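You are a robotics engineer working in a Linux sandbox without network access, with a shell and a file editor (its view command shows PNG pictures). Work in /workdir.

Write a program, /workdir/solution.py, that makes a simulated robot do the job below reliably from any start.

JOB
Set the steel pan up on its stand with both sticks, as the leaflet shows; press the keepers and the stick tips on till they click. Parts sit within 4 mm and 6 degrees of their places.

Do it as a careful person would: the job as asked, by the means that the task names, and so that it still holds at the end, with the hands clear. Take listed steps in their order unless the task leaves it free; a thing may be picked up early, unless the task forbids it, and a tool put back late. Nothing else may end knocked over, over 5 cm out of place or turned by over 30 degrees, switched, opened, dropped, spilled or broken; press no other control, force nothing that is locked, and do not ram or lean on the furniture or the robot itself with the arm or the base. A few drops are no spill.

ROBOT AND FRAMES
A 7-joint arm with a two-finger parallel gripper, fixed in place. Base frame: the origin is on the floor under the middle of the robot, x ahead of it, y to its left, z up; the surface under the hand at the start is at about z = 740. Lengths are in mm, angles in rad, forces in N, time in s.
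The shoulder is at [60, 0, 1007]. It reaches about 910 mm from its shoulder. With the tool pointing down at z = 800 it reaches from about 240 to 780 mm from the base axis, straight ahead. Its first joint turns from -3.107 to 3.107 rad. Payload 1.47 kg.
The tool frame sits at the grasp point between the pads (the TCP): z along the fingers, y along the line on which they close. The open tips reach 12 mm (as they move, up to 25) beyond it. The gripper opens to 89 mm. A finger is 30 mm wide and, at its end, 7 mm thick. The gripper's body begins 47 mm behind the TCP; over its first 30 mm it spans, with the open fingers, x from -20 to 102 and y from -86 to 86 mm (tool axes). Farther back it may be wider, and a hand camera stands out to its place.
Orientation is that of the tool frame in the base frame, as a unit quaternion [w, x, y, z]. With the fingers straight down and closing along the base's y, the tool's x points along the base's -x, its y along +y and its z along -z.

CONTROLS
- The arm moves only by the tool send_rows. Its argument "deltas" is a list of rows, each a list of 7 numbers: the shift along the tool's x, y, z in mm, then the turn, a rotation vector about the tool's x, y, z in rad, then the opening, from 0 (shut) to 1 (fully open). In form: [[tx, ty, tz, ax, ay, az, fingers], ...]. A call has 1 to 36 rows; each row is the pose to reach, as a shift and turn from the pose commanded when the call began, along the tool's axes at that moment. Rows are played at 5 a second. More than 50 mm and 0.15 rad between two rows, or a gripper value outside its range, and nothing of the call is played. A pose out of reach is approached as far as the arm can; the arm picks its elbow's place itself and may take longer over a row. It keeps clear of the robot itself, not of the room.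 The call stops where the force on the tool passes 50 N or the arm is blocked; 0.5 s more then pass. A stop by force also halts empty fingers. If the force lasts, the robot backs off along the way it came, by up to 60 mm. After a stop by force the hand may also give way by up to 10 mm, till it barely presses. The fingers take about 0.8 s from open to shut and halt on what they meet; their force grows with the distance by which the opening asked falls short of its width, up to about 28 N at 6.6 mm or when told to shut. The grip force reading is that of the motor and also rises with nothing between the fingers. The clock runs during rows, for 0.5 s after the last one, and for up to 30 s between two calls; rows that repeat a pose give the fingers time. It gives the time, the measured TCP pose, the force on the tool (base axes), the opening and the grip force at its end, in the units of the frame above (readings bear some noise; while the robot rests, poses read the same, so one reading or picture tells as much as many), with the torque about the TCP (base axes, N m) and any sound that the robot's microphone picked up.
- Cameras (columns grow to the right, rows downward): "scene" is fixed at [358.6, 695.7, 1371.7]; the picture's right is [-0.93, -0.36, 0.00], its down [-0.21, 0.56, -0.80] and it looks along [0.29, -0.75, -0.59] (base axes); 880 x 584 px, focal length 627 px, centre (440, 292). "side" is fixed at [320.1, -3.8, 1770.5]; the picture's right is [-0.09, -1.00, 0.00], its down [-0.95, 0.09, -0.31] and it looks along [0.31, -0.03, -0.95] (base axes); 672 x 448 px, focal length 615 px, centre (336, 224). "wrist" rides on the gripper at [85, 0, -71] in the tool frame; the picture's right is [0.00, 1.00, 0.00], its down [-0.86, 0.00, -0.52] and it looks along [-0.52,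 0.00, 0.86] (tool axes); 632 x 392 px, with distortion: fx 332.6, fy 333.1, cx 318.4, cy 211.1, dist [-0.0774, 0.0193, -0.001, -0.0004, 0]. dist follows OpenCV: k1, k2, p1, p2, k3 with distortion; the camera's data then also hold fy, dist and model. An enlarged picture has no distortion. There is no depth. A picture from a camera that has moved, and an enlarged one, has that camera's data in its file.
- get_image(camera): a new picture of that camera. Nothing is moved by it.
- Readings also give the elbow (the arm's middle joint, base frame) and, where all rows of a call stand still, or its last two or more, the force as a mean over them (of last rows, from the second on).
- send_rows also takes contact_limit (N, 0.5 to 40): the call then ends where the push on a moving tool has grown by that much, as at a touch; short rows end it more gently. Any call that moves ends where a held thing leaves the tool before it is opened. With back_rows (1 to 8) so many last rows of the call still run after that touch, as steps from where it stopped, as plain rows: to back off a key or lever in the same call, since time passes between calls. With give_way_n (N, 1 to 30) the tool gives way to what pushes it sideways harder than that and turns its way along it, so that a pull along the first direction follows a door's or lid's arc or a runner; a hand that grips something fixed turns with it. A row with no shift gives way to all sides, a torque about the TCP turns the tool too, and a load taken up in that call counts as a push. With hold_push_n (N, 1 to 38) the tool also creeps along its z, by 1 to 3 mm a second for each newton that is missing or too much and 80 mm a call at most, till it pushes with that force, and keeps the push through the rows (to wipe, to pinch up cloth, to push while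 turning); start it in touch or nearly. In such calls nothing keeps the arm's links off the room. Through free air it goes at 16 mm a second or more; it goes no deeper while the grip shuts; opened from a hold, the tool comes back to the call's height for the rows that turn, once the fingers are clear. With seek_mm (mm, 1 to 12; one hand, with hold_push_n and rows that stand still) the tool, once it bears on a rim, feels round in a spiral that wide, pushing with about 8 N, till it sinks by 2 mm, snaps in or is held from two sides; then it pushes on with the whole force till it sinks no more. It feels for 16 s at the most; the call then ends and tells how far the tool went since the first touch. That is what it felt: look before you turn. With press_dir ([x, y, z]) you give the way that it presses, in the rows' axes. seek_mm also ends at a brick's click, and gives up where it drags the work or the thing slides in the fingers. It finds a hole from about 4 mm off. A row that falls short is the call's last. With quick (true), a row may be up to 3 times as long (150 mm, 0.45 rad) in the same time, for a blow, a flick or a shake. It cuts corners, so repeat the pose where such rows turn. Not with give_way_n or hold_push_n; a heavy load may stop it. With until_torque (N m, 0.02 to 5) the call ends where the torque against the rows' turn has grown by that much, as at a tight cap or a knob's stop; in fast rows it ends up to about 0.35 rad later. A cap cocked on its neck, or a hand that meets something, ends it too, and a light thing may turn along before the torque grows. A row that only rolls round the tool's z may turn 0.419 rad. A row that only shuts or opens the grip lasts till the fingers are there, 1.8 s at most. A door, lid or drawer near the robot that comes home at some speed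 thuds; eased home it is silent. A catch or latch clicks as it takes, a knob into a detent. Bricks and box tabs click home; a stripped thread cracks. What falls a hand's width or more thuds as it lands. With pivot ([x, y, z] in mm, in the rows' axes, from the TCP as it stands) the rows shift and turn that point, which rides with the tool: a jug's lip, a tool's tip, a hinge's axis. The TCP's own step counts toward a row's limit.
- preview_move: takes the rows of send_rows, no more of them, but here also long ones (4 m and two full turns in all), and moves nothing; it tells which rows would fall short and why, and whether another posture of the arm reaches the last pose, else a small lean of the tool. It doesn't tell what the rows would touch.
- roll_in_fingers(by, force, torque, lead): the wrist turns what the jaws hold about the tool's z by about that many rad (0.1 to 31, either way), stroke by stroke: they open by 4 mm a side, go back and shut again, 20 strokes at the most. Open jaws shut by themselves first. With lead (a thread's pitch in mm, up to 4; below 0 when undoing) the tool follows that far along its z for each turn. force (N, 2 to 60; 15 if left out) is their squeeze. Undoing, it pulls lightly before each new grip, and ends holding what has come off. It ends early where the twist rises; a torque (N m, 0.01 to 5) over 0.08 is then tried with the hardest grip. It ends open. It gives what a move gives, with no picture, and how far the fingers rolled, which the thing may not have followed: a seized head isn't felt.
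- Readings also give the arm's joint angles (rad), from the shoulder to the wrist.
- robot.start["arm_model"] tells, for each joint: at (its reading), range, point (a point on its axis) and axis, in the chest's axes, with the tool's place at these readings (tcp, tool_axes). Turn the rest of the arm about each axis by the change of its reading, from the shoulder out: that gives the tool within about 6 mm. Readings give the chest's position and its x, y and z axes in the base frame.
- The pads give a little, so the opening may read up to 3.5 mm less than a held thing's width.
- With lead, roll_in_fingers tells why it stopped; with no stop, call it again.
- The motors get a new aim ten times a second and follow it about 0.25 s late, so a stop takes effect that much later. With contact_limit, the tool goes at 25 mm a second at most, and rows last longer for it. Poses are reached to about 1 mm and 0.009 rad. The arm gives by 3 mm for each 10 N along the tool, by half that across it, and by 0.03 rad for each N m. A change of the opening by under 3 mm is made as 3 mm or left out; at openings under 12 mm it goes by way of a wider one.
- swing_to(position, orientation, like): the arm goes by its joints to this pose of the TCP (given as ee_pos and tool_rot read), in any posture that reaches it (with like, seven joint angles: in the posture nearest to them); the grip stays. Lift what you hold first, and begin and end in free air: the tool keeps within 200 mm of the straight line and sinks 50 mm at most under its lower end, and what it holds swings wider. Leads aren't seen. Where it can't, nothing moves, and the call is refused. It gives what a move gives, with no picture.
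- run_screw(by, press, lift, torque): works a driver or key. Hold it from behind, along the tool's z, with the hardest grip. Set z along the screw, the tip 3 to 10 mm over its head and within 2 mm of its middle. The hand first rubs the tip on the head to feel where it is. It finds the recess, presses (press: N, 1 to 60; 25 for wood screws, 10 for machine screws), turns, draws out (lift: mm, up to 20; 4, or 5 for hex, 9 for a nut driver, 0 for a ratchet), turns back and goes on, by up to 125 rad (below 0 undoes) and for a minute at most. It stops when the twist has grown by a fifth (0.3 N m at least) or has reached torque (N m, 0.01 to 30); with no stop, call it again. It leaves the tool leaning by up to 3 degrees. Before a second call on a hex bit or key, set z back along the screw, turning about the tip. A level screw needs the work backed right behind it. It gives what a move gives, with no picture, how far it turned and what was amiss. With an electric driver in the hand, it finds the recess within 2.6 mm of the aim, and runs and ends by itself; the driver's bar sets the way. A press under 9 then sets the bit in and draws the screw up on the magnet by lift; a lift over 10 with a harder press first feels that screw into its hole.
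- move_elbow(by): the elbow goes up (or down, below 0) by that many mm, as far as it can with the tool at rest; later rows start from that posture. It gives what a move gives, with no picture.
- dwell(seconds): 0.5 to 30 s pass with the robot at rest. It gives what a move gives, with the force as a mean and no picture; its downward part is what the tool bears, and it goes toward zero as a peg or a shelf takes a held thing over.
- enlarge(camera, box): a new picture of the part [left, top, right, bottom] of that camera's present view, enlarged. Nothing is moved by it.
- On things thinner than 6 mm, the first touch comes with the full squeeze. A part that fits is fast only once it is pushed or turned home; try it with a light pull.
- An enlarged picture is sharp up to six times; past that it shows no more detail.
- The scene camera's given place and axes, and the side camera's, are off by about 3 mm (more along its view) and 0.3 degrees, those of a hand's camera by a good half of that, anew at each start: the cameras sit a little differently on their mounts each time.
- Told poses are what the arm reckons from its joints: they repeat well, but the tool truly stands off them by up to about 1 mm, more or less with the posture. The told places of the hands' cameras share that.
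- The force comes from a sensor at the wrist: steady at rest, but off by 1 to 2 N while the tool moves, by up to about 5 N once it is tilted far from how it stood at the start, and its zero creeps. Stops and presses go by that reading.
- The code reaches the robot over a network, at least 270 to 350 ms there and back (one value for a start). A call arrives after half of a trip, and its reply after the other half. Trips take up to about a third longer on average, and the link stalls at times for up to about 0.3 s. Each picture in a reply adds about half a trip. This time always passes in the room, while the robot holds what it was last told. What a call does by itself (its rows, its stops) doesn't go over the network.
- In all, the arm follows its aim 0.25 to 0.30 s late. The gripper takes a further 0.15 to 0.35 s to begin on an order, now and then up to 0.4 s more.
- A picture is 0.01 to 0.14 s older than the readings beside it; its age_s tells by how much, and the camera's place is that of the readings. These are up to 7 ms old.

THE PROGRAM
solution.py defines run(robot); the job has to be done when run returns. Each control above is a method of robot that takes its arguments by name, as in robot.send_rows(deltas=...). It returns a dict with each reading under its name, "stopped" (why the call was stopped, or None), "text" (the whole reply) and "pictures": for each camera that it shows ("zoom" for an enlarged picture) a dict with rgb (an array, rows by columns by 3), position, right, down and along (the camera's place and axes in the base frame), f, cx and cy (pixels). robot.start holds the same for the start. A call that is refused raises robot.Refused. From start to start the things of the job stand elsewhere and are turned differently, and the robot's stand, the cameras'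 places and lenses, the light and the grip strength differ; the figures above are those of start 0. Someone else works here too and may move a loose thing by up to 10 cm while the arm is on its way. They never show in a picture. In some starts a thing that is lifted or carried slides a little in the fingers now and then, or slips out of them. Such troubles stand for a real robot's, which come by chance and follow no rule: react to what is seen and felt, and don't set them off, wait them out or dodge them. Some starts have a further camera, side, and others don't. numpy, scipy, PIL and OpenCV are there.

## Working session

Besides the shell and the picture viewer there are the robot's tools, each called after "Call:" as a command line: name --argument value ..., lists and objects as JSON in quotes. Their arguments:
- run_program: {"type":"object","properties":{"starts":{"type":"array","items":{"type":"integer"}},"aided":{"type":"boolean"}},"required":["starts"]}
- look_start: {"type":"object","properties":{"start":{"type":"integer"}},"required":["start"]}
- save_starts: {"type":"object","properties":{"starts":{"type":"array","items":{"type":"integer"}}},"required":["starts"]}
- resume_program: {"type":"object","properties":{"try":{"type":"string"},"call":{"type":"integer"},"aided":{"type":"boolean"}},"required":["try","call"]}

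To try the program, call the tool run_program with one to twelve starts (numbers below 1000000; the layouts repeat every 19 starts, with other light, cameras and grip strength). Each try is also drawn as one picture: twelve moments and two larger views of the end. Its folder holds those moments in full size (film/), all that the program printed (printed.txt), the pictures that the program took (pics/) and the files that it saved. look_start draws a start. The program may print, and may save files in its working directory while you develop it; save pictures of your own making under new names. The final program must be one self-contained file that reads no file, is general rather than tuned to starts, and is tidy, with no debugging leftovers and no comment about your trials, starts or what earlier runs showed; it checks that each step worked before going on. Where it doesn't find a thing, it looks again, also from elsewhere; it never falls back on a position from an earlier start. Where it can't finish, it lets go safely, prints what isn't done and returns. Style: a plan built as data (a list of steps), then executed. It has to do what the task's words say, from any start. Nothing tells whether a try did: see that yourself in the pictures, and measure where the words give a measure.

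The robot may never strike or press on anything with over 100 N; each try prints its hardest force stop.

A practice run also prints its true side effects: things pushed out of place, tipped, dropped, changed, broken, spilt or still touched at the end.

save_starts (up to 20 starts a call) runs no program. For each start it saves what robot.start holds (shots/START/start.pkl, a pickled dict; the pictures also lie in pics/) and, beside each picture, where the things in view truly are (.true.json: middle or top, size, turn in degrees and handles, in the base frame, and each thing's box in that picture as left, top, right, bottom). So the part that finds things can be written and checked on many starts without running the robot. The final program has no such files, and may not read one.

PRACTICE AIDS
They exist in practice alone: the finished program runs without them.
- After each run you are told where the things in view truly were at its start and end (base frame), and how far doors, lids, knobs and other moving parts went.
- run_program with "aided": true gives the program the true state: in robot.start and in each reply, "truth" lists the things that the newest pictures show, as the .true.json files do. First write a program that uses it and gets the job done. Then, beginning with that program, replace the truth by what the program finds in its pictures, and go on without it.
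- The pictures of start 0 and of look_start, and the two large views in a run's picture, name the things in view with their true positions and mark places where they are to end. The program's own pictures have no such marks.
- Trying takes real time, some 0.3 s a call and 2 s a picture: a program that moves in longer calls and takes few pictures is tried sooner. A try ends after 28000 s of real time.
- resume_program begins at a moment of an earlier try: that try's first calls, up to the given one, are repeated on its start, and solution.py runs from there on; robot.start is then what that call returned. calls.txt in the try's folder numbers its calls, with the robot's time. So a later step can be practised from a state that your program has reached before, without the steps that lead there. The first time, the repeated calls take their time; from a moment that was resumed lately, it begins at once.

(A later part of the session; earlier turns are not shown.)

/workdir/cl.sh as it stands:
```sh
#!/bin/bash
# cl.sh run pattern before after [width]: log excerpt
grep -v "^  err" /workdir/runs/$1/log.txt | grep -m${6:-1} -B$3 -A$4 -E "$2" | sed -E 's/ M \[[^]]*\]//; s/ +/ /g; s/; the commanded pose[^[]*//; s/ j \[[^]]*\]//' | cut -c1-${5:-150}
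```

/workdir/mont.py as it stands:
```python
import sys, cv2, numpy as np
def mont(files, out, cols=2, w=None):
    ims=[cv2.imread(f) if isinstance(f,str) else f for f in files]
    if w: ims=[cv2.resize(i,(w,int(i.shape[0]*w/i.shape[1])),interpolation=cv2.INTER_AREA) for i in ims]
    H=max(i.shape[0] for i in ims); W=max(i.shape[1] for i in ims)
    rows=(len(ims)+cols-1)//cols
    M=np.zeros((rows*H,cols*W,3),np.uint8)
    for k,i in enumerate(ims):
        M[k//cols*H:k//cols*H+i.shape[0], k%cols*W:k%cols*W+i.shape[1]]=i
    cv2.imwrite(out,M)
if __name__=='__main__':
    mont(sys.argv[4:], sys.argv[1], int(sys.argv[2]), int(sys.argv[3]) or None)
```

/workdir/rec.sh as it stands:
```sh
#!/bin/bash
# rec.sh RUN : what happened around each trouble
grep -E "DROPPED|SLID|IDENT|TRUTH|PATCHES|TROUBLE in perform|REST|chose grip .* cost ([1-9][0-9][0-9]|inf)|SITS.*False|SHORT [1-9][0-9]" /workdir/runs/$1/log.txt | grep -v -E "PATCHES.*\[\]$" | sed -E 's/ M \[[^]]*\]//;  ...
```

```bash
cd /workdir && for s in 3 4 5; do echo == $s; ./rec.sh 033_start$s 170 | uniq | head -24; done
```

```text
== 3
DROPPED at [446 242 805]
 TROUBLE in perform the keeper has left the fingers
 PATCHES keeper [[528, 251, 758], [648, 565, 746], [541, 217, 809]]
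 IDENT [32, 33, 34, 35] keeper near [528 251 758] -> (([525.1, 255.1, 748.4]), 'up', ([ 0., -0., -1]), 'z axis', ([-0., -0., -1])) 1.9s 1.00/107 1.00/156 0.70/60 0.86/70 
 TRUTH []
 chose grip 9 cost 582 [511 264 767] tilt 55 cam +0.8 j [1.3 1 2.5] over 0 -> REST up [-1 0 0] [461 256 770] tilt 35 cam -0.6 j [0.5 1.2 0.6] over 0
 IDENT [44, 45, 46, 47] keeper near [445 265 750] -> (([446.7, 263.8, 751.4]), 'up', ([-1., -0., 0]), 'z axis', ([-0.87, 0.5 , 0 ])) 1.8s 0.97/133 1.00/111 0.57/7 0.60/27
 TRUTH [([632, 374, 748], 0), ([446, 265, 751], 90)]
 chose grip 5 cost 173 [430 273 769] tilt 35 cam +0.6 j [1.1 0.7 2.3] over 0 -> seat [ 568 -157 942] tilt 55 cam -0.8 j [0.8 1.6 0.9] over 0
 TROUBLE in perform the plinth is not where it was
 chose grip 5 cost 173 [432 272 769] tilt 35 cam +0.6 j [1.1 0.7 2.3] over 0 -> seat [ 568 -157 942] tilt 55 cam -0.8 j [0.8 1.6 0.9] over 0
 TROUBLE in perform the plinth is not where it was
 PATCHES keeper [[453, 262, 764], [648, 565, 746], [755, 300, 770]]
 IDENT [67, 68, 69, 70] keeper near [453 262 764] -> (([446.5, 262.9, 751.4]), 'up', ([-1., 0., 0]), 'z axis', ([-0.87, 0.5 , 0 ])) 1.8s 0.91/118 1.00/104 0.63/17 0.52/6 
 TRUTH [([632, 374, 748], 0), ([446, 264, 751], 90)]
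 chose grip 4 cost 173 [431 271 769] tilt 35 cam -0.6 j [1.1 0.7 0.9] over 0 -> seat [ 573 -121 942] tilt 55 cam +0.8 j [0.9 1.4 2.2] over 0
DROPPED at [610 178 924]
 TROUBLE in perform the stick has left the fingers
 TROUBLE in perform the stick is not where it was
 TROUBLE in perform the fingers closed to 0.0 mm on the stick
 PATCHES stick [[575, 179, 750], [518, 211, 746], [597, 208, 807]]
 IDENT [129, 130, 131, 132] stick near [575 179 750] -> (([573.1, 181 , 745 ]), 'up', ([-1., 0., 0]), 'z axis', ([-0.78, -0.63, 0 ])) 1.4s 0.93/99 0.94/100 0.29/-38 0.36/
 TRUTH [([573, 182, 745], 90), ([527, -167, 827], 0)]
 chose grip 13 cost 527 [573 180 766] tilt 0 cam -0.0 j [0 0.7 0.3] over 0 -> REST up [-1 0 0] [445 85 767] tilt 0 cam +0.0 j [0 0.5 0.8] over 0
== 4
 SHORT 27.2
 HELD 19 brace 0.93/111 0.99/122 0.98/122 0.66/47 SLID [-2.51 1 3.15 0.01 0.04 0 ]
DROPPED at [482 224 805]
 TROUBLE in perform the keeper has left the fingers
 PATCHES keeper [[810, -78, 828], [648, 570, 746], [824, -56, 806]]
 IDENT [34, 35, 36, 37] keeper near [810 -78 828] -> None 1.7s 0.73/49 0.57/14 0.58/10 0.76/46 0.57/20 0.48/-8 0.58/14 0.53/8
 TRUTH [([642, 362, 748], 0), ([505, 223, 748], 0)]
 IDENT [38, 39, 40, 41] keeper near [648 570 746] -> None 1.4s 0.43/-19 0.25/-95 0.27/-52 0.40/-25 0.26/-63 0.32/-52
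 TRUTH [([642, 362, 748], 0), ([505, 223, 748], 0)]
 IDENT [42, 43, 44, 45] keeper near [824 -56 806] -> None 1.8s 0.62/34 0.65/26 0.60/21 0.65/26 0.56/10 0.53/4 0.55/9 0.60/21
 TRUTH [([642, 362, 748], 0), ([505, 223, 748], 0)]
 PATCHES keeper [[507, 222, 755], [630, 568, 750], [823, -55, 809]]
 IDENT [51, 52, 53, 54] keeper near [507 222 755] -> (([505.1, 223.2, 748.4]), 'up', ([ 0., -0., 1]), 'z axis', ([-0., 0., 1])) 1.8s 0.99/119 0.74/38 0.55/13 0.53/8 0.34/
 TRUTH [([642, 362, 748], 0), ([505, 223, 748], 0)]
DROPPED at [581 134 928]
 TROUBLE in perform the stick has left the fingers
 PATCHES stick [[514, 154, 750], [540, 176, 786], [625, 184, 749]]
 IDENT [77, 78, 79, 80] stick near [514 154 750] -> (([514.2, 154.7, 745 ]), 'up', ([-1., 0., 0]), 'z axis', ([-0.81, -0.59, 0 ])) 1.3s 0.93/101 0.93/98 0.32/-14 0.29/-26
 TRUTH [([514, 154, 745], 90), ([518, -172, 827], 0)]
 chose grip 9 cost 238 [503 147 770] tilt 35 cam +0.6 j [1.7 0.2 2 ] over 0 -> seat [575 144 841] tilt 55 cam -0.8 j [0.7 1.7 0.7] over 0
 TROUBLE in perform the fingers closed to 26.0 mm on the stick tip
== 5
DROPPED at [584 145 937]
 TROUBLE in perform the keeper has left the fingers
 PATCHES keeper [[575, 198, 757], [801, 85, 820], [658, 570, 746]]
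 IDENT [37, 38, 39, 40] keeper near [575 198 757] -> (([574.2, 197.9, 748.4]), 'up', ([ 0., -0., 1]), 'z axis', ([0., 0., 1])) 1.8s 0.74/39 1.00/123 0.74/58 0.72/53 0.45/
 TRUTH [([574, 197, 748], 0), ([620, -141, 923], 0)]
DROPPED at [ 558 -170 974]
 TROUBLE in perform the stick has left the fingers
 PATCHES stick [[570, -273, 754], [544, -210, 755], [543, 260, 749]]
 IDENT [53, 54, 55, 56] stick near [ 570 -273 754] -> (([ 557.5, -248.2, 745 ]), 'up', ([-1., 0., -0]), 'z axis', ([ 0.39, -0.92, -0 ])) 1.0s 1.00/133 0.99/130 0.28/-44
 TRUTH [([716, 239, 819], 0), ([557, -249, 745], 90)]
 PATCHES stick tip [[536, 254, 757], [610, 0, 746]]
 IDENT [57, 58, 59, 60] stick tip near [536 254 757] -> (([534.9, 255.5, 750.5]), 'up', ([-0., -0., 1]), 'z axis', ([0., 0., 1])) 1.6s 1.00/61 0.84/49 0.56/9 0.51/1 0.53/
 TRUTH [([535, 255, 750], 0), ([499, 110, 750], 0)]
 chose grip 8 cost 161 [ 563 -261 770] tilt 35 cam -0.6 j [0.3 1.6 0.5] over 0 -> seat [ 566 -195 841] tilt 55 cam +0.8 j [1.4 0.9 2.3] over 0
 SHORT 10.6
 SHORT 11.3
```

```bash
cd /workdir && ls runs | tail -3 && ./cl.sh 033_start3 "TROUBLE in pick the stick is not" 6 0 150; ./cl.sh 033_start3 "TROUBLE in pick the fingers closed" 7 0 150; echo; ./cl.sh 033_start3 "TROUBLE in insert the plinth" 4 0 150; echo; ./cl.sh 033_start4 "TROUBLE in pick the fingers closed" 8 3 190
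```

```text
033_start3
033_start4
033_start5
 mv 686s [570.3, -281.0, 1080.5] F [1.2, -1.6, -0.5] w 89.0 0.0 
 chose grip 1 cost 10 [721. 255. 876.] tilt 8 cam +0.1 over 0 -> seat [570. 124. 885.] tilt 8 cam +0.1 j [0.2 0.8 1. ] over 0
PICK cpu 58
 route [[709, 250, 968]] gap 30
 mv 692s [709.3, 250.1, 966.6] F [0.4, -0.6, -0.7] w 27.5 0.0 
 see [98] stick NO [ 0.2 0.3 -0. ] [ 0.1 0.1 -0. ] sup 0.29 col -1.00 at [721.9 254.1 751.2]
 TROUBLE in pick the stick is not where it was
 route [[678, 186, 961]] gap 30
 mv 806s [679.4, 185.0, 960.7] F [1.5, -0.7, 0.0] w 27.5 0.0 
 see [119] stick OK [ 0.4 0.1 -0. ] [ 0. 0.1 -0. ] sup 0.75 col 0.57 at [716. 200. 751.5]
 mv 808s [696.3, 191.8, 919.3] F [1.7, -1.0, -0.1] w 27.5 0.1 
 see [120] stick OK [ 0.3 0.4 -0. ] [-0.2 0.3 0. ] sup 0.70 col 0.87 at [716.1 200.5 751.5]
 mv 813s [714.4, 200.3, 876.0] F [1.4, -0.7, -0.2] w 27.5 0.0 
 mv 815s [714.4, 200.4, 875.9] F [1.5, -0.6, -0.3] w 0.0 22.9 
 TROUBLE in pick the fingers closed to 0.0 mm on the stick

 mv 358s [567.3, -157.4, 970.9] F [2.6, -1.1, 0.0] w 32.6 28.0 
 see [50] keeper OK [-0.1 0.2 -0.2] [ 0. -1. -0.] sup 0.96 col 0.07 at [ 569.7 -139.6 943.4]
 HELD 50 keeper 0.96/41 0.77/13 0.79/15 0.82/16 
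 see [50] plinth NO [-0. 0. 0.] [0. 0. 0.] sup 0.00 col -1.00 at [586.3 -28. 740. ]
 TROUBLE in insert the plinth is not where it was

 route [[527, 148, 944], [562, 158, 944], [597, 168, 944], [632, 178, 944], [632, 178, 841]] gap 19
 mv 666s [632.0, 178.2, 840.5] F [-0.1, 0.5, -0.4] w 36.9 0.0 
 see [92] stick tip OK [ 0.1 -0.6 -0. ] [ 0. 0. -0.] sup 1.00 col 0.94 at [632.7 177.6 739.9]
 mv 668s [632.5, 177.7, 795.8] F [0.0, 0.4, -0.3] w 36.9 0.0 
 see [93] stick tip OK [ 0.1 0.2 -0. ] [-0. 0. 0.] sup 1.00 col 0.95 at [632.7 177.8 739.9]
 mv 672s [632.5, 178.4, 768.3] F [0.0, 0.5, -0.2] w 36.9 0.0 
 mv 675s [632.4, 178.2, 768.0] F [0.0, 0.3, -0.3] w 18.1 2.7 stopped in row 2: the held thing left the tool
 mv 676s [632.4, 178.1, 768.0] F [-0.1, 0.3, -0.2] w 26.0 0.1 stopped in row 2: the held thing left the tool
 TROUBLE in pick the fingers closed to 26.0 mm on the stick tip
 TROUBLE in perform the fingers closed to 26.0 mm on the stick tip
STATE 266 recover
RECOVER cpu 56
```

```bash
cd /workdir && python3 mont.py /tmp/a.png 3 600 runs/033_start3/o098.jpg runs/033_start3/o120.jpg runs/033_start3/o050.jpg; grep -h "held thing left" runs/0{20,21,22,33}*/log.txt | grep -v " w 0.0" | sed -E 's/ M \[[^]]*\]//; s/ F \[[^]]*\]//; s/ j \[[^]]*\]//; s/ +/ /g' | cut -c1-130
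```

```text
 mv 341s [608.5, 204.8, 768.5] w 21.7 1.4 stopped in row 2: the held thing left the tool; the commanded pose is now the measured o
 mv 445s [532.9, 189.2, 941.4] w 16.3 0.0 stopped in row 11: the held thing left the tool; the commanded pose is now the measured 
 mv 201s [446.0, 242.4, 804.9] w 15.4 1.8 stopped in row 15: the held thing left the tool; the commanded pose is now the measured 
 mv 675s [632.4, 178.2, 768.0] w 18.1 2.7 stopped in row 2: the held thing left the tool; the commanded pose is now the measured o
 mv 676s [632.4, 178.1, 768.0] w 26.0 0.1 stopped in row 2: the held thing left the tool; the commanded pose is now the measured o
 mv 712s [631.9, 177.9, 767.3] w 18.1 3.4 stopped in row 2: the held thing left the tool; the commanded pose is now the measured o
```

View /tmp/a.png

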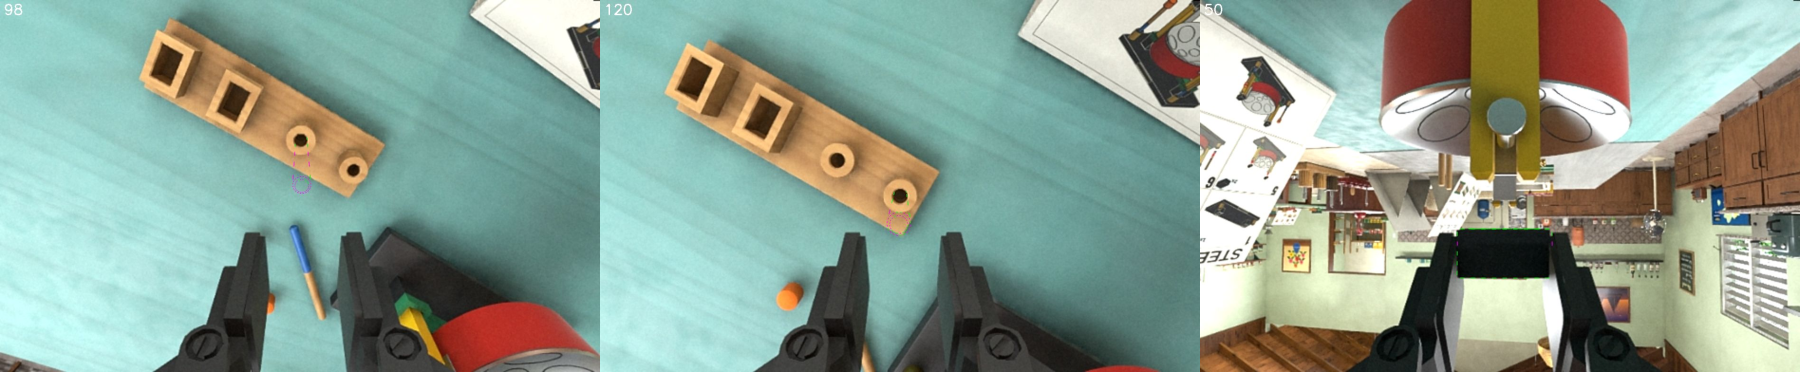

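```bash
cd /workdir && python3 - <<'EOF'
import cv2, numpy as np
a=[cv2.imread('runs/033_start3/o%03d.jpg'%n)[250:700,420:860] for n in (119,120)]
cv2.imwrite('/tmp/a.png',np.hstack(a))
EOF
grep -E "see \[(9[0-9]|1[01][0-9]|12[0-5])\] stick" runs/033_start3/log.txt | sed -E 's/ +/ /g' | cut -c1-110
```

```text
 see [90] stick OK [-0.5 -0.7 -0. ] [-0.1 0.2 0. ] sup 1.00 col 0.87 at [ 526.1 -169.3 807.6]
 see [91] stick OK [-0.2 -0.4 -0.1] [-0. -0.1 -0. ] sup 1.00 col 0.84 at [ 526. -167.3 800.2]
 see [92] stick OK [ 0.2 -0.2 -0. ] [-0.1 0.1 0. ] sup 1.00 col 0.72 at [ 527. -167.9 760. ]
 see [93] stick OK [ 0.2 0.1 -0. ] [-0. 0.1 0. ] sup 0.92 col 0.67 at [721.9 254.6 751.3]
 see [94] stick OK [-0.1 0.2 0. ] [ 0.1 -0.1 0. ] sup 1.00 col 0.66 at [721.8 254.7 751.3]
 see [98] stick NO [ 0.2 0.3 -0. ] [ 0.1 0.1 -0. ] sup 0.29 col -1.00 at [721.9 254.1 751.2]
 see [102] stick OK [ 0.2 0.2 -0. ] [ 0. 0.1 -0. ] sup 0.56 col 0.76 at [715.7 200. 751.5]
 see [103] stick NO [ 0.2 0.3 -0. ] [-0.3 0.1 0. ] sup 0.18 col -1.00 at [715.7 200. 751.5]
 see [107] stick NO [-0.1 -0.1 0. ] [ 0.1 -0.1 0. ] sup 0.46 col -1.00 at [721.9 254.3 751.2]
 see [111] stick NO [-0. 0.2 0. ] [-0.1 -0.1 -0. ] sup 0.20 col -1.00 at [715.5 199.9 751.5]
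 see [115] stick NO [-0.2 0.4 0. ] [-0. -0.1 -0. ] sup 0.20 col -1.00 at [715.6 199.7 751.5]
 see [119] stick OK [ 0.4 0.1 -0. ] [ 0. 0.1 -0. ] sup 0.75 col 0.57 at [716. 200. 751.5]
 see [120] stick OK [ 0.3 0.4 -0. ] [-0.2 0.3 0. ] sup 0.70 col 0.87 at [716.1 200.5 751.5]
 see [124] stick OK [0.3 0.1 0. ] [-0. 0. 0.] sup 0.71 col 0.71 at [716. 200. 751.5]
 see [125] stick OK [ 0.3 0.3 -0. ] [-0.2 0.2 0. ] sup 0.59 col 0.87 at [716.2 200.4 751.5]
```

View /tmp/a.png

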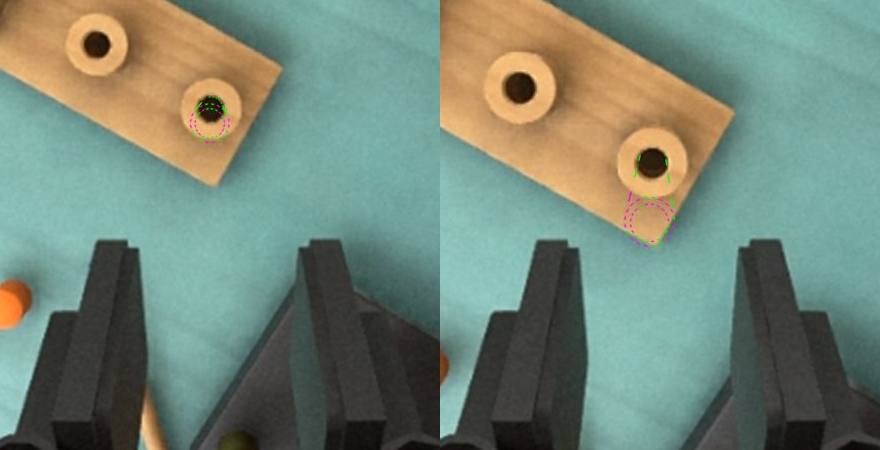

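```bash
cd /workdir; ls; wc -l src/*.py; cat build.sh; cat inj.sh
```

```text
base.py
build.sh
cl.sh
core.py
dbg.py
dev.py
dumps.py
inj.sh
inject.py
m_fing.py
m_pan.py
m_plinth.py
m_rest.py
mkresume.sh
mont.py
pics
reach.py
rec.sh
res.sh
runs
see.py
shots
slides.py
solution.py
src
src_v1
start0
summ.sh
surv.py
t_det.py
t_ik.py
t_plan.py
tiptest.py
tri.py
v
whyno.py
zoom.py
  221 src/10_geom.py
  120 src/20_fit.py
  149 src/30_parts.py
   76 src/40_arm.py
  221 src/50_scene.py
   87 src/55_strays.py
  135 src/60_paths.py
   83 src/65_moves.py
  384 src/70_job.py
 1476 total
cd /workdir; cat src/*.py > core.py
if [ "$1" = final ]; then cp core.py solution.py; else cat core.py dev.py $1 > solution.py; fi
(cd /tmp && python3 -c "import sys; sys.path.insert(0,'/workdir'); sys.dont_write_bytecode=True; import solution")
sed "s/@WANT@/$1/" /workdir/inject.py > /tmp/inj.py; bash /workdir/build.sh /tmp/inj.py
```

```bash
cd /workdir; cat src/10_geom.py src/20_fit.py src/30_parts.py
```

```text
from dataclasses import dataclass
from functools import cached_property
from itertools import product

import cv2
import numpy as np
from scipy import ndimage
from scipy.spatial.transform import Rotation

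DEG = np.pi / 180
UP = np.array([0.0, 0.0, 1.0])
inv = np.linalg.inv


# ---------------------------------------------------------------- poses (4 x 4, mm)

def shift(x=0.0, y=0.0, z=0.0):
    T = np.eye(4)
    T[:3, 3] = x, y, z
    return T


def turn(x=0.0, y=0.0, z=0.0):
    T = np.eye(4)
    T[:3, :3] = Rotation.from_rotvec([x, y, z]).as_matrix()
    return T


def twist(v):
    """The pose given by a shift and a rotation vector."""
    return shift(*v[:3]) @ turn(*v[3:6])


def untwist(T):
    return np.r_[T[:3, 3], Rotation.from_matrix(T[:3, :3]).as_rotvec()]


def apply(T, points):
    return np.asarray(points, float) @ T[:3, :3].T + T[:3, 3]


def unit(vector):
    return vector / max(np.linalg.norm(vector), 1e-9)


def heading(T):
    return np.arctan2(T[1, 0], T[0, 0])


def wrap(angle, period=2 * np.pi):
    return (angle + period / 2) % period - period / 2


def hand(head=0.0, tilt=0.0):
    """Fingers down, the camera towards the heading, then tilted to point that way."""
    return turn(z=head) @ turn(y=-tilt) @ turn(x=np.pi)


# ---------------------------------------------------------------- shapes

class Solid:
    """A body swept through rings (half x, half y, z), square or round, as a mesh."""

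    def __init__(self, rings, sides=4, at=np.eye(4), corner=0.0):
        if corner:
            a = (np.arange(4)[:, None] + np.linspace(0.01, 0.99, 5)).ravel() * np.pi / 2
            arc, radius = np.c_[np.cos(a), np.sin(a)], corner / np.array(rings[1][:2])
            unit, sides = np.sign(arc) * (1 - radius) + arc * radius, len(a)
        elif sides == 4:
            unit = np.array([[1, 1], [-1, 1], [-1, -1], [1, -1]], float)
        else:
            a = np.arange(sides) * 2 * np.pi / sides
            unit = np.c_[np.cos(a), np.sin(a)]
        rings = np.array(rings, float)
        local = np.concatenate([np.c_[unit * r[:2], np.full(sides, r[2])] for r in rings])
        self.points = apply(at, local)
        self.at = at
        self.low, self.high = local.min(0), local.max(0)
        i = np.arange((len(rings) - 1) * sides)
        nxt = i - i % sides + (i + 1) % sides
        self.quads = np.c_[i, nxt, nxt + sides, i + sides]
        closed = np.allclose(rings[0], rings[-1])
        first = 0 if closed else sides
        self.edges = np.r_[np.c_[i, nxt, i, (i - sides) % len(i)][first:], np.c_[nxt, nxt + sides, i, nxt]]


def block(hx, hy, z0, z1, bevel=0.0, sides=4, at=np.eye(4), corner=0.0):
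    top = [(hx, hy, z1 - bevel), (hx - bevel, hy - bevel, z1)] if bevel else [(hx, hy, z1)]
    return Solid([(0, 0, z0), (hx, hy, z0), *top, (0, 0, z1)], sides, at, corner)


def sleeve(outer, inner, z0, z1, mouth, sides=4, at=np.eye(4)):
    """A wall round a hole whose upper rim is bevelled by mouth."""
    flare = (inner[0] + mouth, inner[1] + mouth)
    return Solid([(*outer, z0), (*outer, z1), (*flare, z1), (*inner, z1 - mouth), (*inner, z0), (*outer, z0)],
                 sides, at)


class Shape:
    """Some solids taken as one rigid thing."""

    def __init__(self, *solids):
        self.solids = solids
        v0 = np.cumsum([0] + [len(s.points) for s in solids])
        f0 = np.cumsum([0] + [len(s.quads) for s in solids])
        self.points = P = np.concatenate([s.points for s in solids])
        self.quads = Q = np.concatenate([s.quads + v for s, v in zip(solids, v0)])
        edges = np.concatenate([s.edges + [v, v, f, f] for s, v, f in zip(solids, v0, f0)])
        normals = np.cross(P[Q[:, 2]] - P[Q[:, 0]], P[Q[:, 3]] - P[Q[:, 1]])
        self.normals = normals / np.linalg.norm(normals, axis=1, keepdims=True)
        self.edges = edges
        self.crease = np.sum(self.normals[edges[:, 2]] * self.normals[edges[:, 3]], 1) < np.cos(32 * DEG)
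        self.triangles = np.r_[Q[:, :3], Q[:, [0, 2, 3]]]
        self.middle, self.size = (P.min(0) + P.max(0)) / 2, np.ptp(P, axis=0).max()

    @cached_property
    def skin(self):
        """Points all over the surface, and the same points a little inside it."""
        spacing = np.clip(self.size / 12, 3, 7)
        points, normals = [], []
        for (a, b, c, d), normal in zip(self.points[self.quads], self.normals):
            counts = [int(max(np.linalg.norm(p), np.linalg.norm(q)) / spacing) + 2
                      for p, q in ((b - a, c - d), (d - a, c - b))]
            u, v = [g.reshape(-1, 1) for g in np.meshgrid(*[np.linspace(0, 1, n) for n in counts])]
            points.append((a + (b - a) * u) * (1 - v) + (d + (c - d) * u) * v)
            normals.append(np.tile(normal, (len(u), 1)))
        points, normals = np.concatenate(points), np.concatenate(normals)
        keep = np.unique(np.floor(points / spacing * 1.3), axis=0, return_index=True)[1]
        return points[keep], points[keep] - 1.5 * normals[keep]

    def hides(self, T, points):
        """Which of the points lie behind this shape; T and the points are in a camera's frame."""
        A, B, C = apply(T, self.points)[self.triangles].transpose(1, 0, 2)
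        duals = np.stack([np.cross(B, C), np.cross(C, A), np.cross(A, B)])
        volume = np.sum(A * duals[0], 1)
        facing = volume < -1e-3
        weights = (duals[:, facing] / volume[facing, None]) @ points.T
        nearer = weights.sum(0) > 1 + 0.6 / np.linalg.norm(points, axis=1)
        return ((weights.min(0) >= 0) & nearer).any(0)


# ---------------------------------------------------------------- pictures

TINTS = {"table": (0.0, 0.0), "grey": (0.32, 0.02), "wood": (0.57, -0.36), "yellow": (0.57, -1.0),
         "green": (-0.33, -0.3), "orange": (0.95, -0.68), "red": (1.25, -0.05), "blue": (-0.4, 0.45)}
COLOURS = [*TINTS, "black", "unseen"]
UNSEEN = COLOURS.index("unseen")


def codes(colours):
    return [COLOURS.index(colour) for colour in colours]


def colour_share(labels, colours):
    """The share of the labels in sight that are one of the colours."""
    labels = np.concatenate(labels)
    return np.isin(labels, codes(colours)).sum() / ((labels != UNSEEN).sum() + 2)


class View:
    """A picture with its camera's pose and lens."""

    def __init__(self, picture):
        self.rgb = np.asarray(picture["rgb"], np.float32)
        self.size = np.array(self.rgb.shape[1::-1])
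        self.pose = shift(*picture["position"])
        axes = np.c_[picture["right"], picture["down"], picture["along"]]
        self.pose[:3, :3] = Rotation.from_matrix(axes).as_matrix()
        self.focal = np.array([picture["f"], picture.get("fy", picture["f"])], float)
        self.centre = np.array([picture["cx"], picture["cy"]], float) - 0.5
        self.dist = np.array(picture.get("dist", np.zeros(5)), float)
        self.covers = []

    def pixels(self, points):
        """Where points given in the camera's frame show."""
        x, y = np.clip(points[:, :2] / np.maximum(points[:, 2:], 1.0), -3, 3).T
        k1, k2, p1, p2, k3 = self.dist
        r = x * x + y * y
        gain = 1 + r * (k1 + r * (k2 + r * k3))
        bent = np.c_[x * gain + 2 * p1 * x * y + p2 * (r + 2 * x * x), y * gain + 2 * p2 * x * y + p1 * (r + 2 * y * y)]
        return bent * self.focal + self.centre

    def project(self, points):
        return self.pixels(apply(inv(self.pose), np.atleast_2d(points)))

    def on_plane(self, pixels, z):
        """The points at height z that show at these pixels."""
        flat = (np.atleast_2d(pixels) - self.centre) / self.focal
        flat = cv2.undistortPoints(flat[:, None].astype(float), np.eye(3), self.dist)[:, 0]
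        rays = np.c_[flat, np.ones(len(flat))] @ self.pose[:3, :3].T
        return self.pose[:3, 3] + rays * ((z - self.pose[2, 3]) / np.minimum(rays[:, 2:], -1e-3))

    def inside(self, pixels, margin=0):
        return ((pixels >= margin) & (pixels <= self.size - 1 - margin)).all(1)

    @cached_property
    def labels(self):
        """The colour of each pixel, judged against the table's so that the light doesn't matter."""
        light = np.log(cv2.blur(self.rgb, (3, 3)) + 6)
        tint = np.dstack([light[..., 0] - light[..., 1], light[..., 2] - light[..., 1], light.max(2)])
        teal = (tint[..., 0] < -0.14) & (tint[..., 1] > -0.28)
        tint -= np.median(tint[teal], 0) if teal.any() else 0
        labels = np.argmin([np.hypot(tint[..., 0] - a, tint[..., 1] - b) for a, b in TINTS.values()], 0)
        labels[(labels == COLOURS.index("grey")) & (tint[..., 2] < -0.35)] = COLOURS.index("black")
        for shape, T in self.covers:
            labels[self.mask(shape, T, 3)] = UNSEEN
        return labels

    def mask(self, shape, T, grow):
        """The pixels that a shape covers; T is its pose in the camera's frame."""
        mask = np.zeros(self.rgb.shape[:2], np.uint8)
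        for quad in self.pixels(apply(T, shape.points))[shape.quads]:
            cv2.fillConvexPoly(mask, np.rint(quad).astype(np.int32), 1)
        return cv2.dilate(mask, np.ones((2 * grow + 1,) * 2, np.uint8)) > 0

    def labels_at(self, points, labels=None):
        pixels = np.rint(self.project(points)).astype(int)
        seen = self.inside(pixels)
        found = np.full(len(pixels), UNSEEN)
        found[seen] = (self.labels if labels is None else labels)[pixels[seen, 1], pixels[seen, 0]]
        return found


# ---------------------------------------------------------------- fitting shapes to the edges in pictures

class Trace:
    """The visible edges of a shape in one view, cut into pieces, and the picture's edges across each piece."""

    def __init__(self, view, shape, T, reach, others=()):
        self.view = view
        points = apply(T, shape.points)
        front = np.sum((shape.normals @ T[:3, :3].T) * points[shape.quads[:, 0]], 1) < 0
        a, b = front[shape.edges[:, 2]], front[shape.edges[:, 3]]
        drawn = (a != b) | (a & shape.crease)
        ends, outline = shape.edges[drawn, :2], (a != b)[drawn]
        pixels = view.pixels(points)
        length = np.linalg.norm(pixels[ends[:, 1]] - pixels[ends[:, 0]], axis=1)
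        count = np.where(length > 1.5, np.clip(np.ceil(length / 12), 1, 80), 0).astype(int)
        edge = np.repeat(np.arange(len(ends)), count)
        share = (np.arange(len(edge)) - np.repeat(np.cumsum(count) - count, count) + 0.5) / count[edge]
        start, run = points[ends[edge, 0]], points[ends[edge, 1]] - points[ends[edge, 0]]
        middle = start + run * share[:, None]
        at = view.pixels(middle)
        seen = view.inside(at, 4) & (middle[:, 2] > 20)
        for cover, place in [(shape, T), *view.covers, *others]:
            seen[seen] = ~cover.hides(place, middle[seen])
        edge, middle, self.at = edge[seen], middle[seen], at[seen]
        along = view.pixels(middle + run[seen] * 0.5 / count[edge, None]) - self.at
        half = np.linalg.norm(along, axis=1)
        self.across = np.c_[along[:, 1], -along[:, 0]] / np.maximum(half, 1e-6)[:, None]
        self.weight = np.minimum(half / 6, 1)
        self.outline = outline[edge]
        self.points = apply(inv(T), middle)
        self.ends, self.share = ends[edge], share[seen]
        self.scale = view.focal[0] / middle[:, 2]
        self.span = int(np.clip(reach * np.median(self.scale), 4, 60)) + 3 if len(edge) else 4
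        self.steps = np.arange(-self.span, self.span + 1.0)
        self.peaks = np.zeros((len(edge), len(self.steps)))
        self.places = self.peaks + self.steps
        if len(edge):
            self.scan(along)

    def scan(self, along):
        """Find how strong the picture's edges are across each piece, and where they lie to a part of a pixel."""
        grid = self.at[:, None] + self.steps[:, None] * self.across[:, None]
        lines = [(grid + along[:, None] * t).astype(np.float32) for t in np.linspace(-0.8, 0.8, 7)]
        colour = np.mean([cv2.remap(self.view.rgb, line, None, cv2.INTER_LINEAR, borderMode=cv2.BORDER_REPLICATE)
                          for line in lines], 0)
        slope = ndimage.gaussian_filter1d(np.sqrt(colour + 8), 0.8, axis=1, order=1, mode="nearest")
        slope = np.linalg.norm(slope, axis=2)
        before, after = np.roll(slope, 1, 1), np.roll(slope, -1, 1)
        peak = (slope > before) & (slope >= after)
        peak[:, [0, -1]] = False
        self.places += peak * 0.5 * (before - after) / np.minimum(before - 2 * slope + after, -1e-9)
        self.peaks = peak * slope ** 2 / (slope ** 2 + 0.25 ** 2)

    def offsets(self, T):
        return np.sum((self.view.pixels(apply(T, self.points)) - self.at) * self.across, 1)


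def solve(traces, slopes, x, sigma, search):
    """The change of the parameters x that lays the traces best on the pictures' edges."""
    span = max(t.span for t in traces)

    def stack(name):
        return np.concatenate([np.pad(getattr(t, name), [(0, 0), (span - t.span,) * 2]) for t in traces])

    peaks, places = stack("peaks"), stack("places")
    weight = np.concatenate([t.weight for t in traces])
    scale = np.concatenate([t.scale for t in traces])
    J = slopes * sigma
    rows = np.arange(len(J))[:, None]
    fine = np.maximum(0.7, 0.2 * scale)[:, None]

    def pull(step, width):
        miss = places - (J @ step)[:, None]
        belief = peaks * np.exp(-0.5 * (miss / width) ** 2)
        total = belief.sum(1)
        return (belief * places).sum(1) / (total + 1e-9), belief.max(1), total / (total + 0.15)

    def refine(step, widths):
        for width in widths:
            target, _, trust = pull(step, fine * width)
            w = weight * trust / (2 * fine[:, 0] * width) ** 2
            step = np.linalg.solve((J.T * w) @ J + np.eye(len(x)), (J.T * w) @ target - x / sigma)
        return step

    def merit(step):
        return weight @ pull(step, fine * 1.3)[1] - 0.5 * np.sum((step + x / sigma) ** 2)

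    steps = [refine(np.zeros(len(x)), (2, 1.4, 1, 1))]
    if search:
        blur = max(1.0, span / 12)
        table = ndimage.gaussian_filter1d(ndimage.maximum_filter1d(peaks, int(2 * blur) | 1, axis=1), blur, axis=1)
        table[:, [0, -1]] = 0
        draws = np.random.default_rng(0).normal(size=(len(x), 3000)) * np.linspace(0.2, 1.2, 3000)
        score = weight @ table[rows, np.clip(np.rint(J @ draws).astype(int) + span, 0, 2 * span)]
        steps += [refine(draws[:, k], (4, 3, 2, 1.4, 1, 1)) for k in np.argsort(-score)[:6]]
    step = max(steps, key=merit)
    return step * sigma, pull(step, fine * 2)[1]


def align(items, place, sigma, reach, rounds=3):
    """Fit parameters of spread sigma; place(x) gives the pose of each (view, shape, others) in its camera's frame.

    Returns the parameters, the share of the edges that the pictures bear out, and the length of these less that
    of the others."""
    sigma = np.asarray(sigma, float)
    x = np.zeros(len(sigma))
    for k in range(rounds):
        traces = [Trace(view, shape, T, reach if k == 0 else reach / 3, others)
                  for (view, shape, others), T in zip(items, place(x))]
        outline = np.concatenate([t.weight * t.outline for t in traces])
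        if outline.sum() < 2:
            return x, 0.0, 0.0
        slopes = np.array([np.concatenate([t.offsets(T) for t, T in zip(traces, place(x + d))]) / d.sum()
                           for d in np.diag(sigma * 0.02)]).T
        step, support = solve(traces, slopes, x, sigma, k == 0)
        x = x + step
    edges, seen = np.concatenate([t.weight for t in traces]), support > 0.3
    return x, max(w @ seen / max(w.sum(), 6) for w in (outline, edges)), edges @ (2 * seen - 1)


# ---------------------------------------------------------------- the parts (origin: middle of the underside)

def rod(radius, z0, z1, bevel=0.0, at=np.eye(4)):
    return block(radius, radius, z0, z1, bevel, 20, at)


SOCKETS = [shift(112, 0, 20), shift(-112, 0, 20)]
HOLDERS = [shift(148, -38, 20), shift(-148, -38, 20)]
POST_SLEEVES = [shift(-90, 0, 12), shift(-30, 0, 12)]
STICK_SLEEVES = [shift(35, 0, 12), shift(90, 0, 12)]
HALVES = [turn(), turn(z=np.pi)]
UPRIGHT, ON_FACE, ON_EDGE, UPSIDE_DOWN = turn(), turn(y=np.pi / 2), turn(x=np.pi / 2), turn(x=np.pi)
POST_HEIGHT, STICK_HEIGHT, PIN_HEIGHT, SLOT_FLOOR = 166.0, 135.0, 86.0, 140.0

PLINTH = Shape(block(164.85, 57.7, 0, 19.2),
               *[sleeve((14, 19), (8.35, 13.35), 0, 32, 1.5, at=T) for T in SOCKETS],
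               *[sleeve((10.4, 10.4), (5.4, 5.4), 0, 30, 1.6, 20, T) for T in HOLDERS])
RACK = Shape(block(110, 32, 0, 11.2),
             *[sleeve((16, 21), (8.6, 13.7), 0, 23.5, 1.5, at=T) for T in POST_SLEEVES],
             *[sleeve((11.4, 11.4), (5.5, 5.5), 0, 24, 1.6, 20, T) for T in STICK_SLEEVES])
POST = Shape(Solid([(0, 0, 0), (6.8, 11.8, 0), (8, 13, 1.2), (8, 13, SLOT_FLOOR), (0, 0, SLOT_FLOOR)]),
             *[Solid([(0, 0, SLOT_FLOOR), (8, 4.25, SLOT_FLOOR), (8, 4.25, 163.5), (6.7, 1.9, POST_HEIGHT),
                      (0, 0, POST_HEIGHT)], at=shift(y=y)) for y in (-8.75, 8.75)])
BRACE = Shape(block(96, 11.9, 0, 11.6), *[sleeve((16, 20), (8.8, 13.75), 0, 12, 1.5, at=T @ shift(112)) for T in HALVES])
DRUM = Solid([(0, 0, 0), (90, 90, 0), (90, 90, 54.7), (90.9, 90.9, 55), (90.9, 90.9, 56), (89, 89, 58.3), (0, 0, 43)], 48)
PIN = [(0, 0, 92.7), (3.5, 3.5, 92.7), (3.5, 3.5, 123), (5.2, 5.2, 123), (6.7, 6.7, 124.5), (6.7, 6.7, 127), (0, 0, 127)]
PAN = Shape(DRUM, *[block(1.2, 12, 56, 102, at=T @ shift(91.5)) for T in HALVES],
            *[Solid(PIN, 12, T @ shift(z=PIN_HEIGHT) @ turn(y=np.pi / 2)) for T in HALVES])
KEEPER = Shape(Solid([(0, 0, 11.5), (8.3, 13.3, 11.5), (8.3, 13.3, 0), (11.4, 16.4, 0), (11.4, 16.4, 16.8), (0, 0, 16.8)]))
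STICK = Shape(Solid([(0, 0, 0), (3.8, 3.8, 0), (5, 5, 1.2), (5, 5, 133.8), (3.8, 3.8, STICK_HEIGHT),
                     (0, 0, STICK_HEIGHT)], 20))
TIP = Shape(Solid([(0, 0, 16.3), (5.2, 5.2, 16.3), (5.2, 5.2, 0), (9.5, 9.5, 0), (9.5, 9.5, 17.3), (7.1, 7.1, 19.7),
                   (0, 0, 21)], 20))


def tip_depth(opening):
    """How far the fingers reach beyond the TCP."""
    return np.sqrt(55 ** 2 - (opening / 2 - 9) ** 2) - 29.85


def fingers(opening):
    solids = []
    for half in HALVES:
        at = half @ shift(0, opening / 2, tip_depth(opening)) @ turn(x=-np.pi / 2)
        solids += [block(14.7, 18.7, 0, 2, at=at @ shift(y=19.2), corner=2.75),
                   block(16, 19.5, 2, 7, at=at @ shift(y=19.5), corner=2.8),
                   block(7.5, 20, 7, 14, at=at @ shift(y=30.6))]
    return Shape(*solids)


def knuckles(opening):
    return [block(14, opening / 2 + 23, -24, tip_depth(opening) - 38), block(14, min(86, opening / 2 + 48), -55, -24)]


HAND_BODY = [block(25, 54, -77, -47), block(38, 55, -150, -77), block(45, 45, -290, -150),
             block(12, 22, -125, -77, at=shift(-50)), block(34, 20, -104, -62, at=shift(74))]


@dataclass(eq=False)
class Grip:
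    pose: np.ndarray             # of the tool, in the thing's frame
    width: float                 # between the pads
    cost: float = 0.0


def side_grips(head, width, half, slants):
    """Grips for a thing that is not upright. It has a face half from its axis, towards head, which it may lie on.

    A slant is the fingers' angle from the thing's downward axis, the height on it that they reach to, and a cost."""
    grips = []
    for angle, end, cost in slants:
        for camera in HALVES:
            tool = hand(0, angle * DEG) @ camera
            x, _, z = apply(tool, fingers(width).points).T
            reach = z.min() if angle < 90 else z.max() if angle > 90 else 0
            pose = turn(z=head) @ shift(half - 1.2 - x.max() if angle < 180 else 0, 0, end - reach) @ tool
            grips.append(Grip(pose, width, 150 + cost))
    return grips


@dataclass(eq=False)
class Kind:
    """A sort of thing: its looks, and the ways to hold it."""
    name: str
    shape: Shape
    colours: tuple
    turns: list                  # turns about its upright that leave it the same
    grips: list = ()
    rests: list = (UPRIGHT,)     # the ways it can lie on a level top
    mark: tuple = ()             # points and their colours, which tell how it is turned
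    soft: bool = False

    def resting(self, rest):
        """The pose in which it lies that way on the plane z = 0, its middle over the origin."""
        T = rest @ shift(*-self.shape.middle)
        return shift(z=-apply(T, self.shape.points)[:, 2].min()) @ T


ALL_ROUND = [turn(z=a * DEG) for a in range(0, 360, 15)]
METAL = ("grey", "black", "wood", "red")
POST_SLANTS = [(35, 85, 60), (45, 62, 0), (55, 62, 0), (45, 100, 120),
               (90, 76, 0), (90, 45, 30), (90, 110, 30), (90, 14, 80), (90, 148, 80)]
STICK_SLANTS = [(35, 55, 10), (45, 55, 0), (55, 55, 0), (45, 90, 80),
                (90, 68, 0), (90, 35, 20), (90, 100, 20), (90, 10, 50), (90, 125, 50)]
KEEPER_SLANTS = [(35, 1.2, 0), (55, 1.2, 0), (90, 8.4, 0), (125, 15.6, 0), (145, 15.6, 0), (180, 14, 0)]
TIP_SLANTS = [(35, -8, 0), (55, -11, 0), (90, 9, 0), (125, 24, 0), (145, 22, 0), (180, 18, 0)]

PLINTH_KIND = Kind("plinth", PLINTH, ("black",), HALVES,
                   mark=(np.concatenate([s.points[20:60] for s in PLINTH.solids[3:]]), ("wood", "yellow", "orange")))
RACK_KIND = Kind("rack", RACK, ("wood", "yellow", "blue"), HALVES)
POST_KIND = Kind("fork post", POST, ("yellow",), HALVES,
                 [*[Grip(shift(z=148) @ hand(np.pi / 2, a * DEG) @ shift(z=-6), 16, 0.6 * a) for a in range(0, 50, 7)],
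                  *side_grips(0, 26, 8, POST_SLANTS), *side_grips(np.pi / 2, 16, 13, POST_SLANTS)],
                 [ON_FACE, ON_EDGE])
BRACE_KIND = Kind("brace", BRACE, ("green",), HALVES,
                  [Grip(shift(x, 0, z) @ hand(0, a * DEG), 24, cost) for a, z, x, cost in
                   ((27, 30.5, 25, 0), (27, 30.5, -15, 60), (10, 28.5, 0, 80), (10, 28.5, 45, 90), (10, 28.5, -45, 90))])
PAN_KIND = Kind("pan", PAN, METAL, HALVES,
                [Grip(shift(x, 21.4, 92.5) @ hand(-np.pi / 2), 2.4, cost) for x, cost in ((-91.5, 0), (91.5, 60))],
                mark=(np.array([[x * side, 0, PIN_HEIGHT] for x in range(98, 127, 2) for side in (1, -1)]), METAL))
KEEPER_KIND = Kind("keeper", KEEPER, ("black",), HALVES,
                   [Grip(shift(z=27.5) @ hand(), 33), Grip(shift(z=27.5) @ hand(np.pi / 2), 23, 80),
                    *side_grips(0, 33, 11.4, KEEPER_SLANTS), *side_grips(np.pi / 2, 23, 16.4, KEEPER_SLANTS)],
                   [UPRIGHT, ON_FACE, ON_EDGE, UPSIDE_DOWN])
STICK_KIND = Kind("stick", STICK, ("wood", "blue"), ALL_ROUND,
                  [*[Grip(shift(z=119) @ hand(0, a * DEG) @ shift(z=-6), 10, 0.5 * a) for a in (0, 8, 16, 24)],
                   *side_grips(0, 10, 5, STICK_SLANTS)],
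                  [ON_FACE], (np.array([[0, 0, z] for z in range(15, 45, 3)]), ("blue",)))
TIP_KIND = Kind("stick tip", TIP, ("orange",), ALL_ROUND,
                [Grip(shift(z=28) @ hand(), 19), *side_grips(0, 19, 9.5, TIP_SLANTS)],
                [UPRIGHT, ON_FACE, UPSIDE_DOWN], soft=True)


@dataclass(eq=False)
class Thing:
    kind: Kind
    pose: np.ndarray
    seat: np.ndarray = None      # its place on the plinth, once it is mounted
    racked: bool = False

    @property
    def middle(self):
        return apply(self.pose, self.kind.shape.middle)

    def mark_shown(self, views):
        points, colours = self.kind.mark
        return colour_share([view.labels_at(apply(self.pose, points)) for view in views], colours)
```

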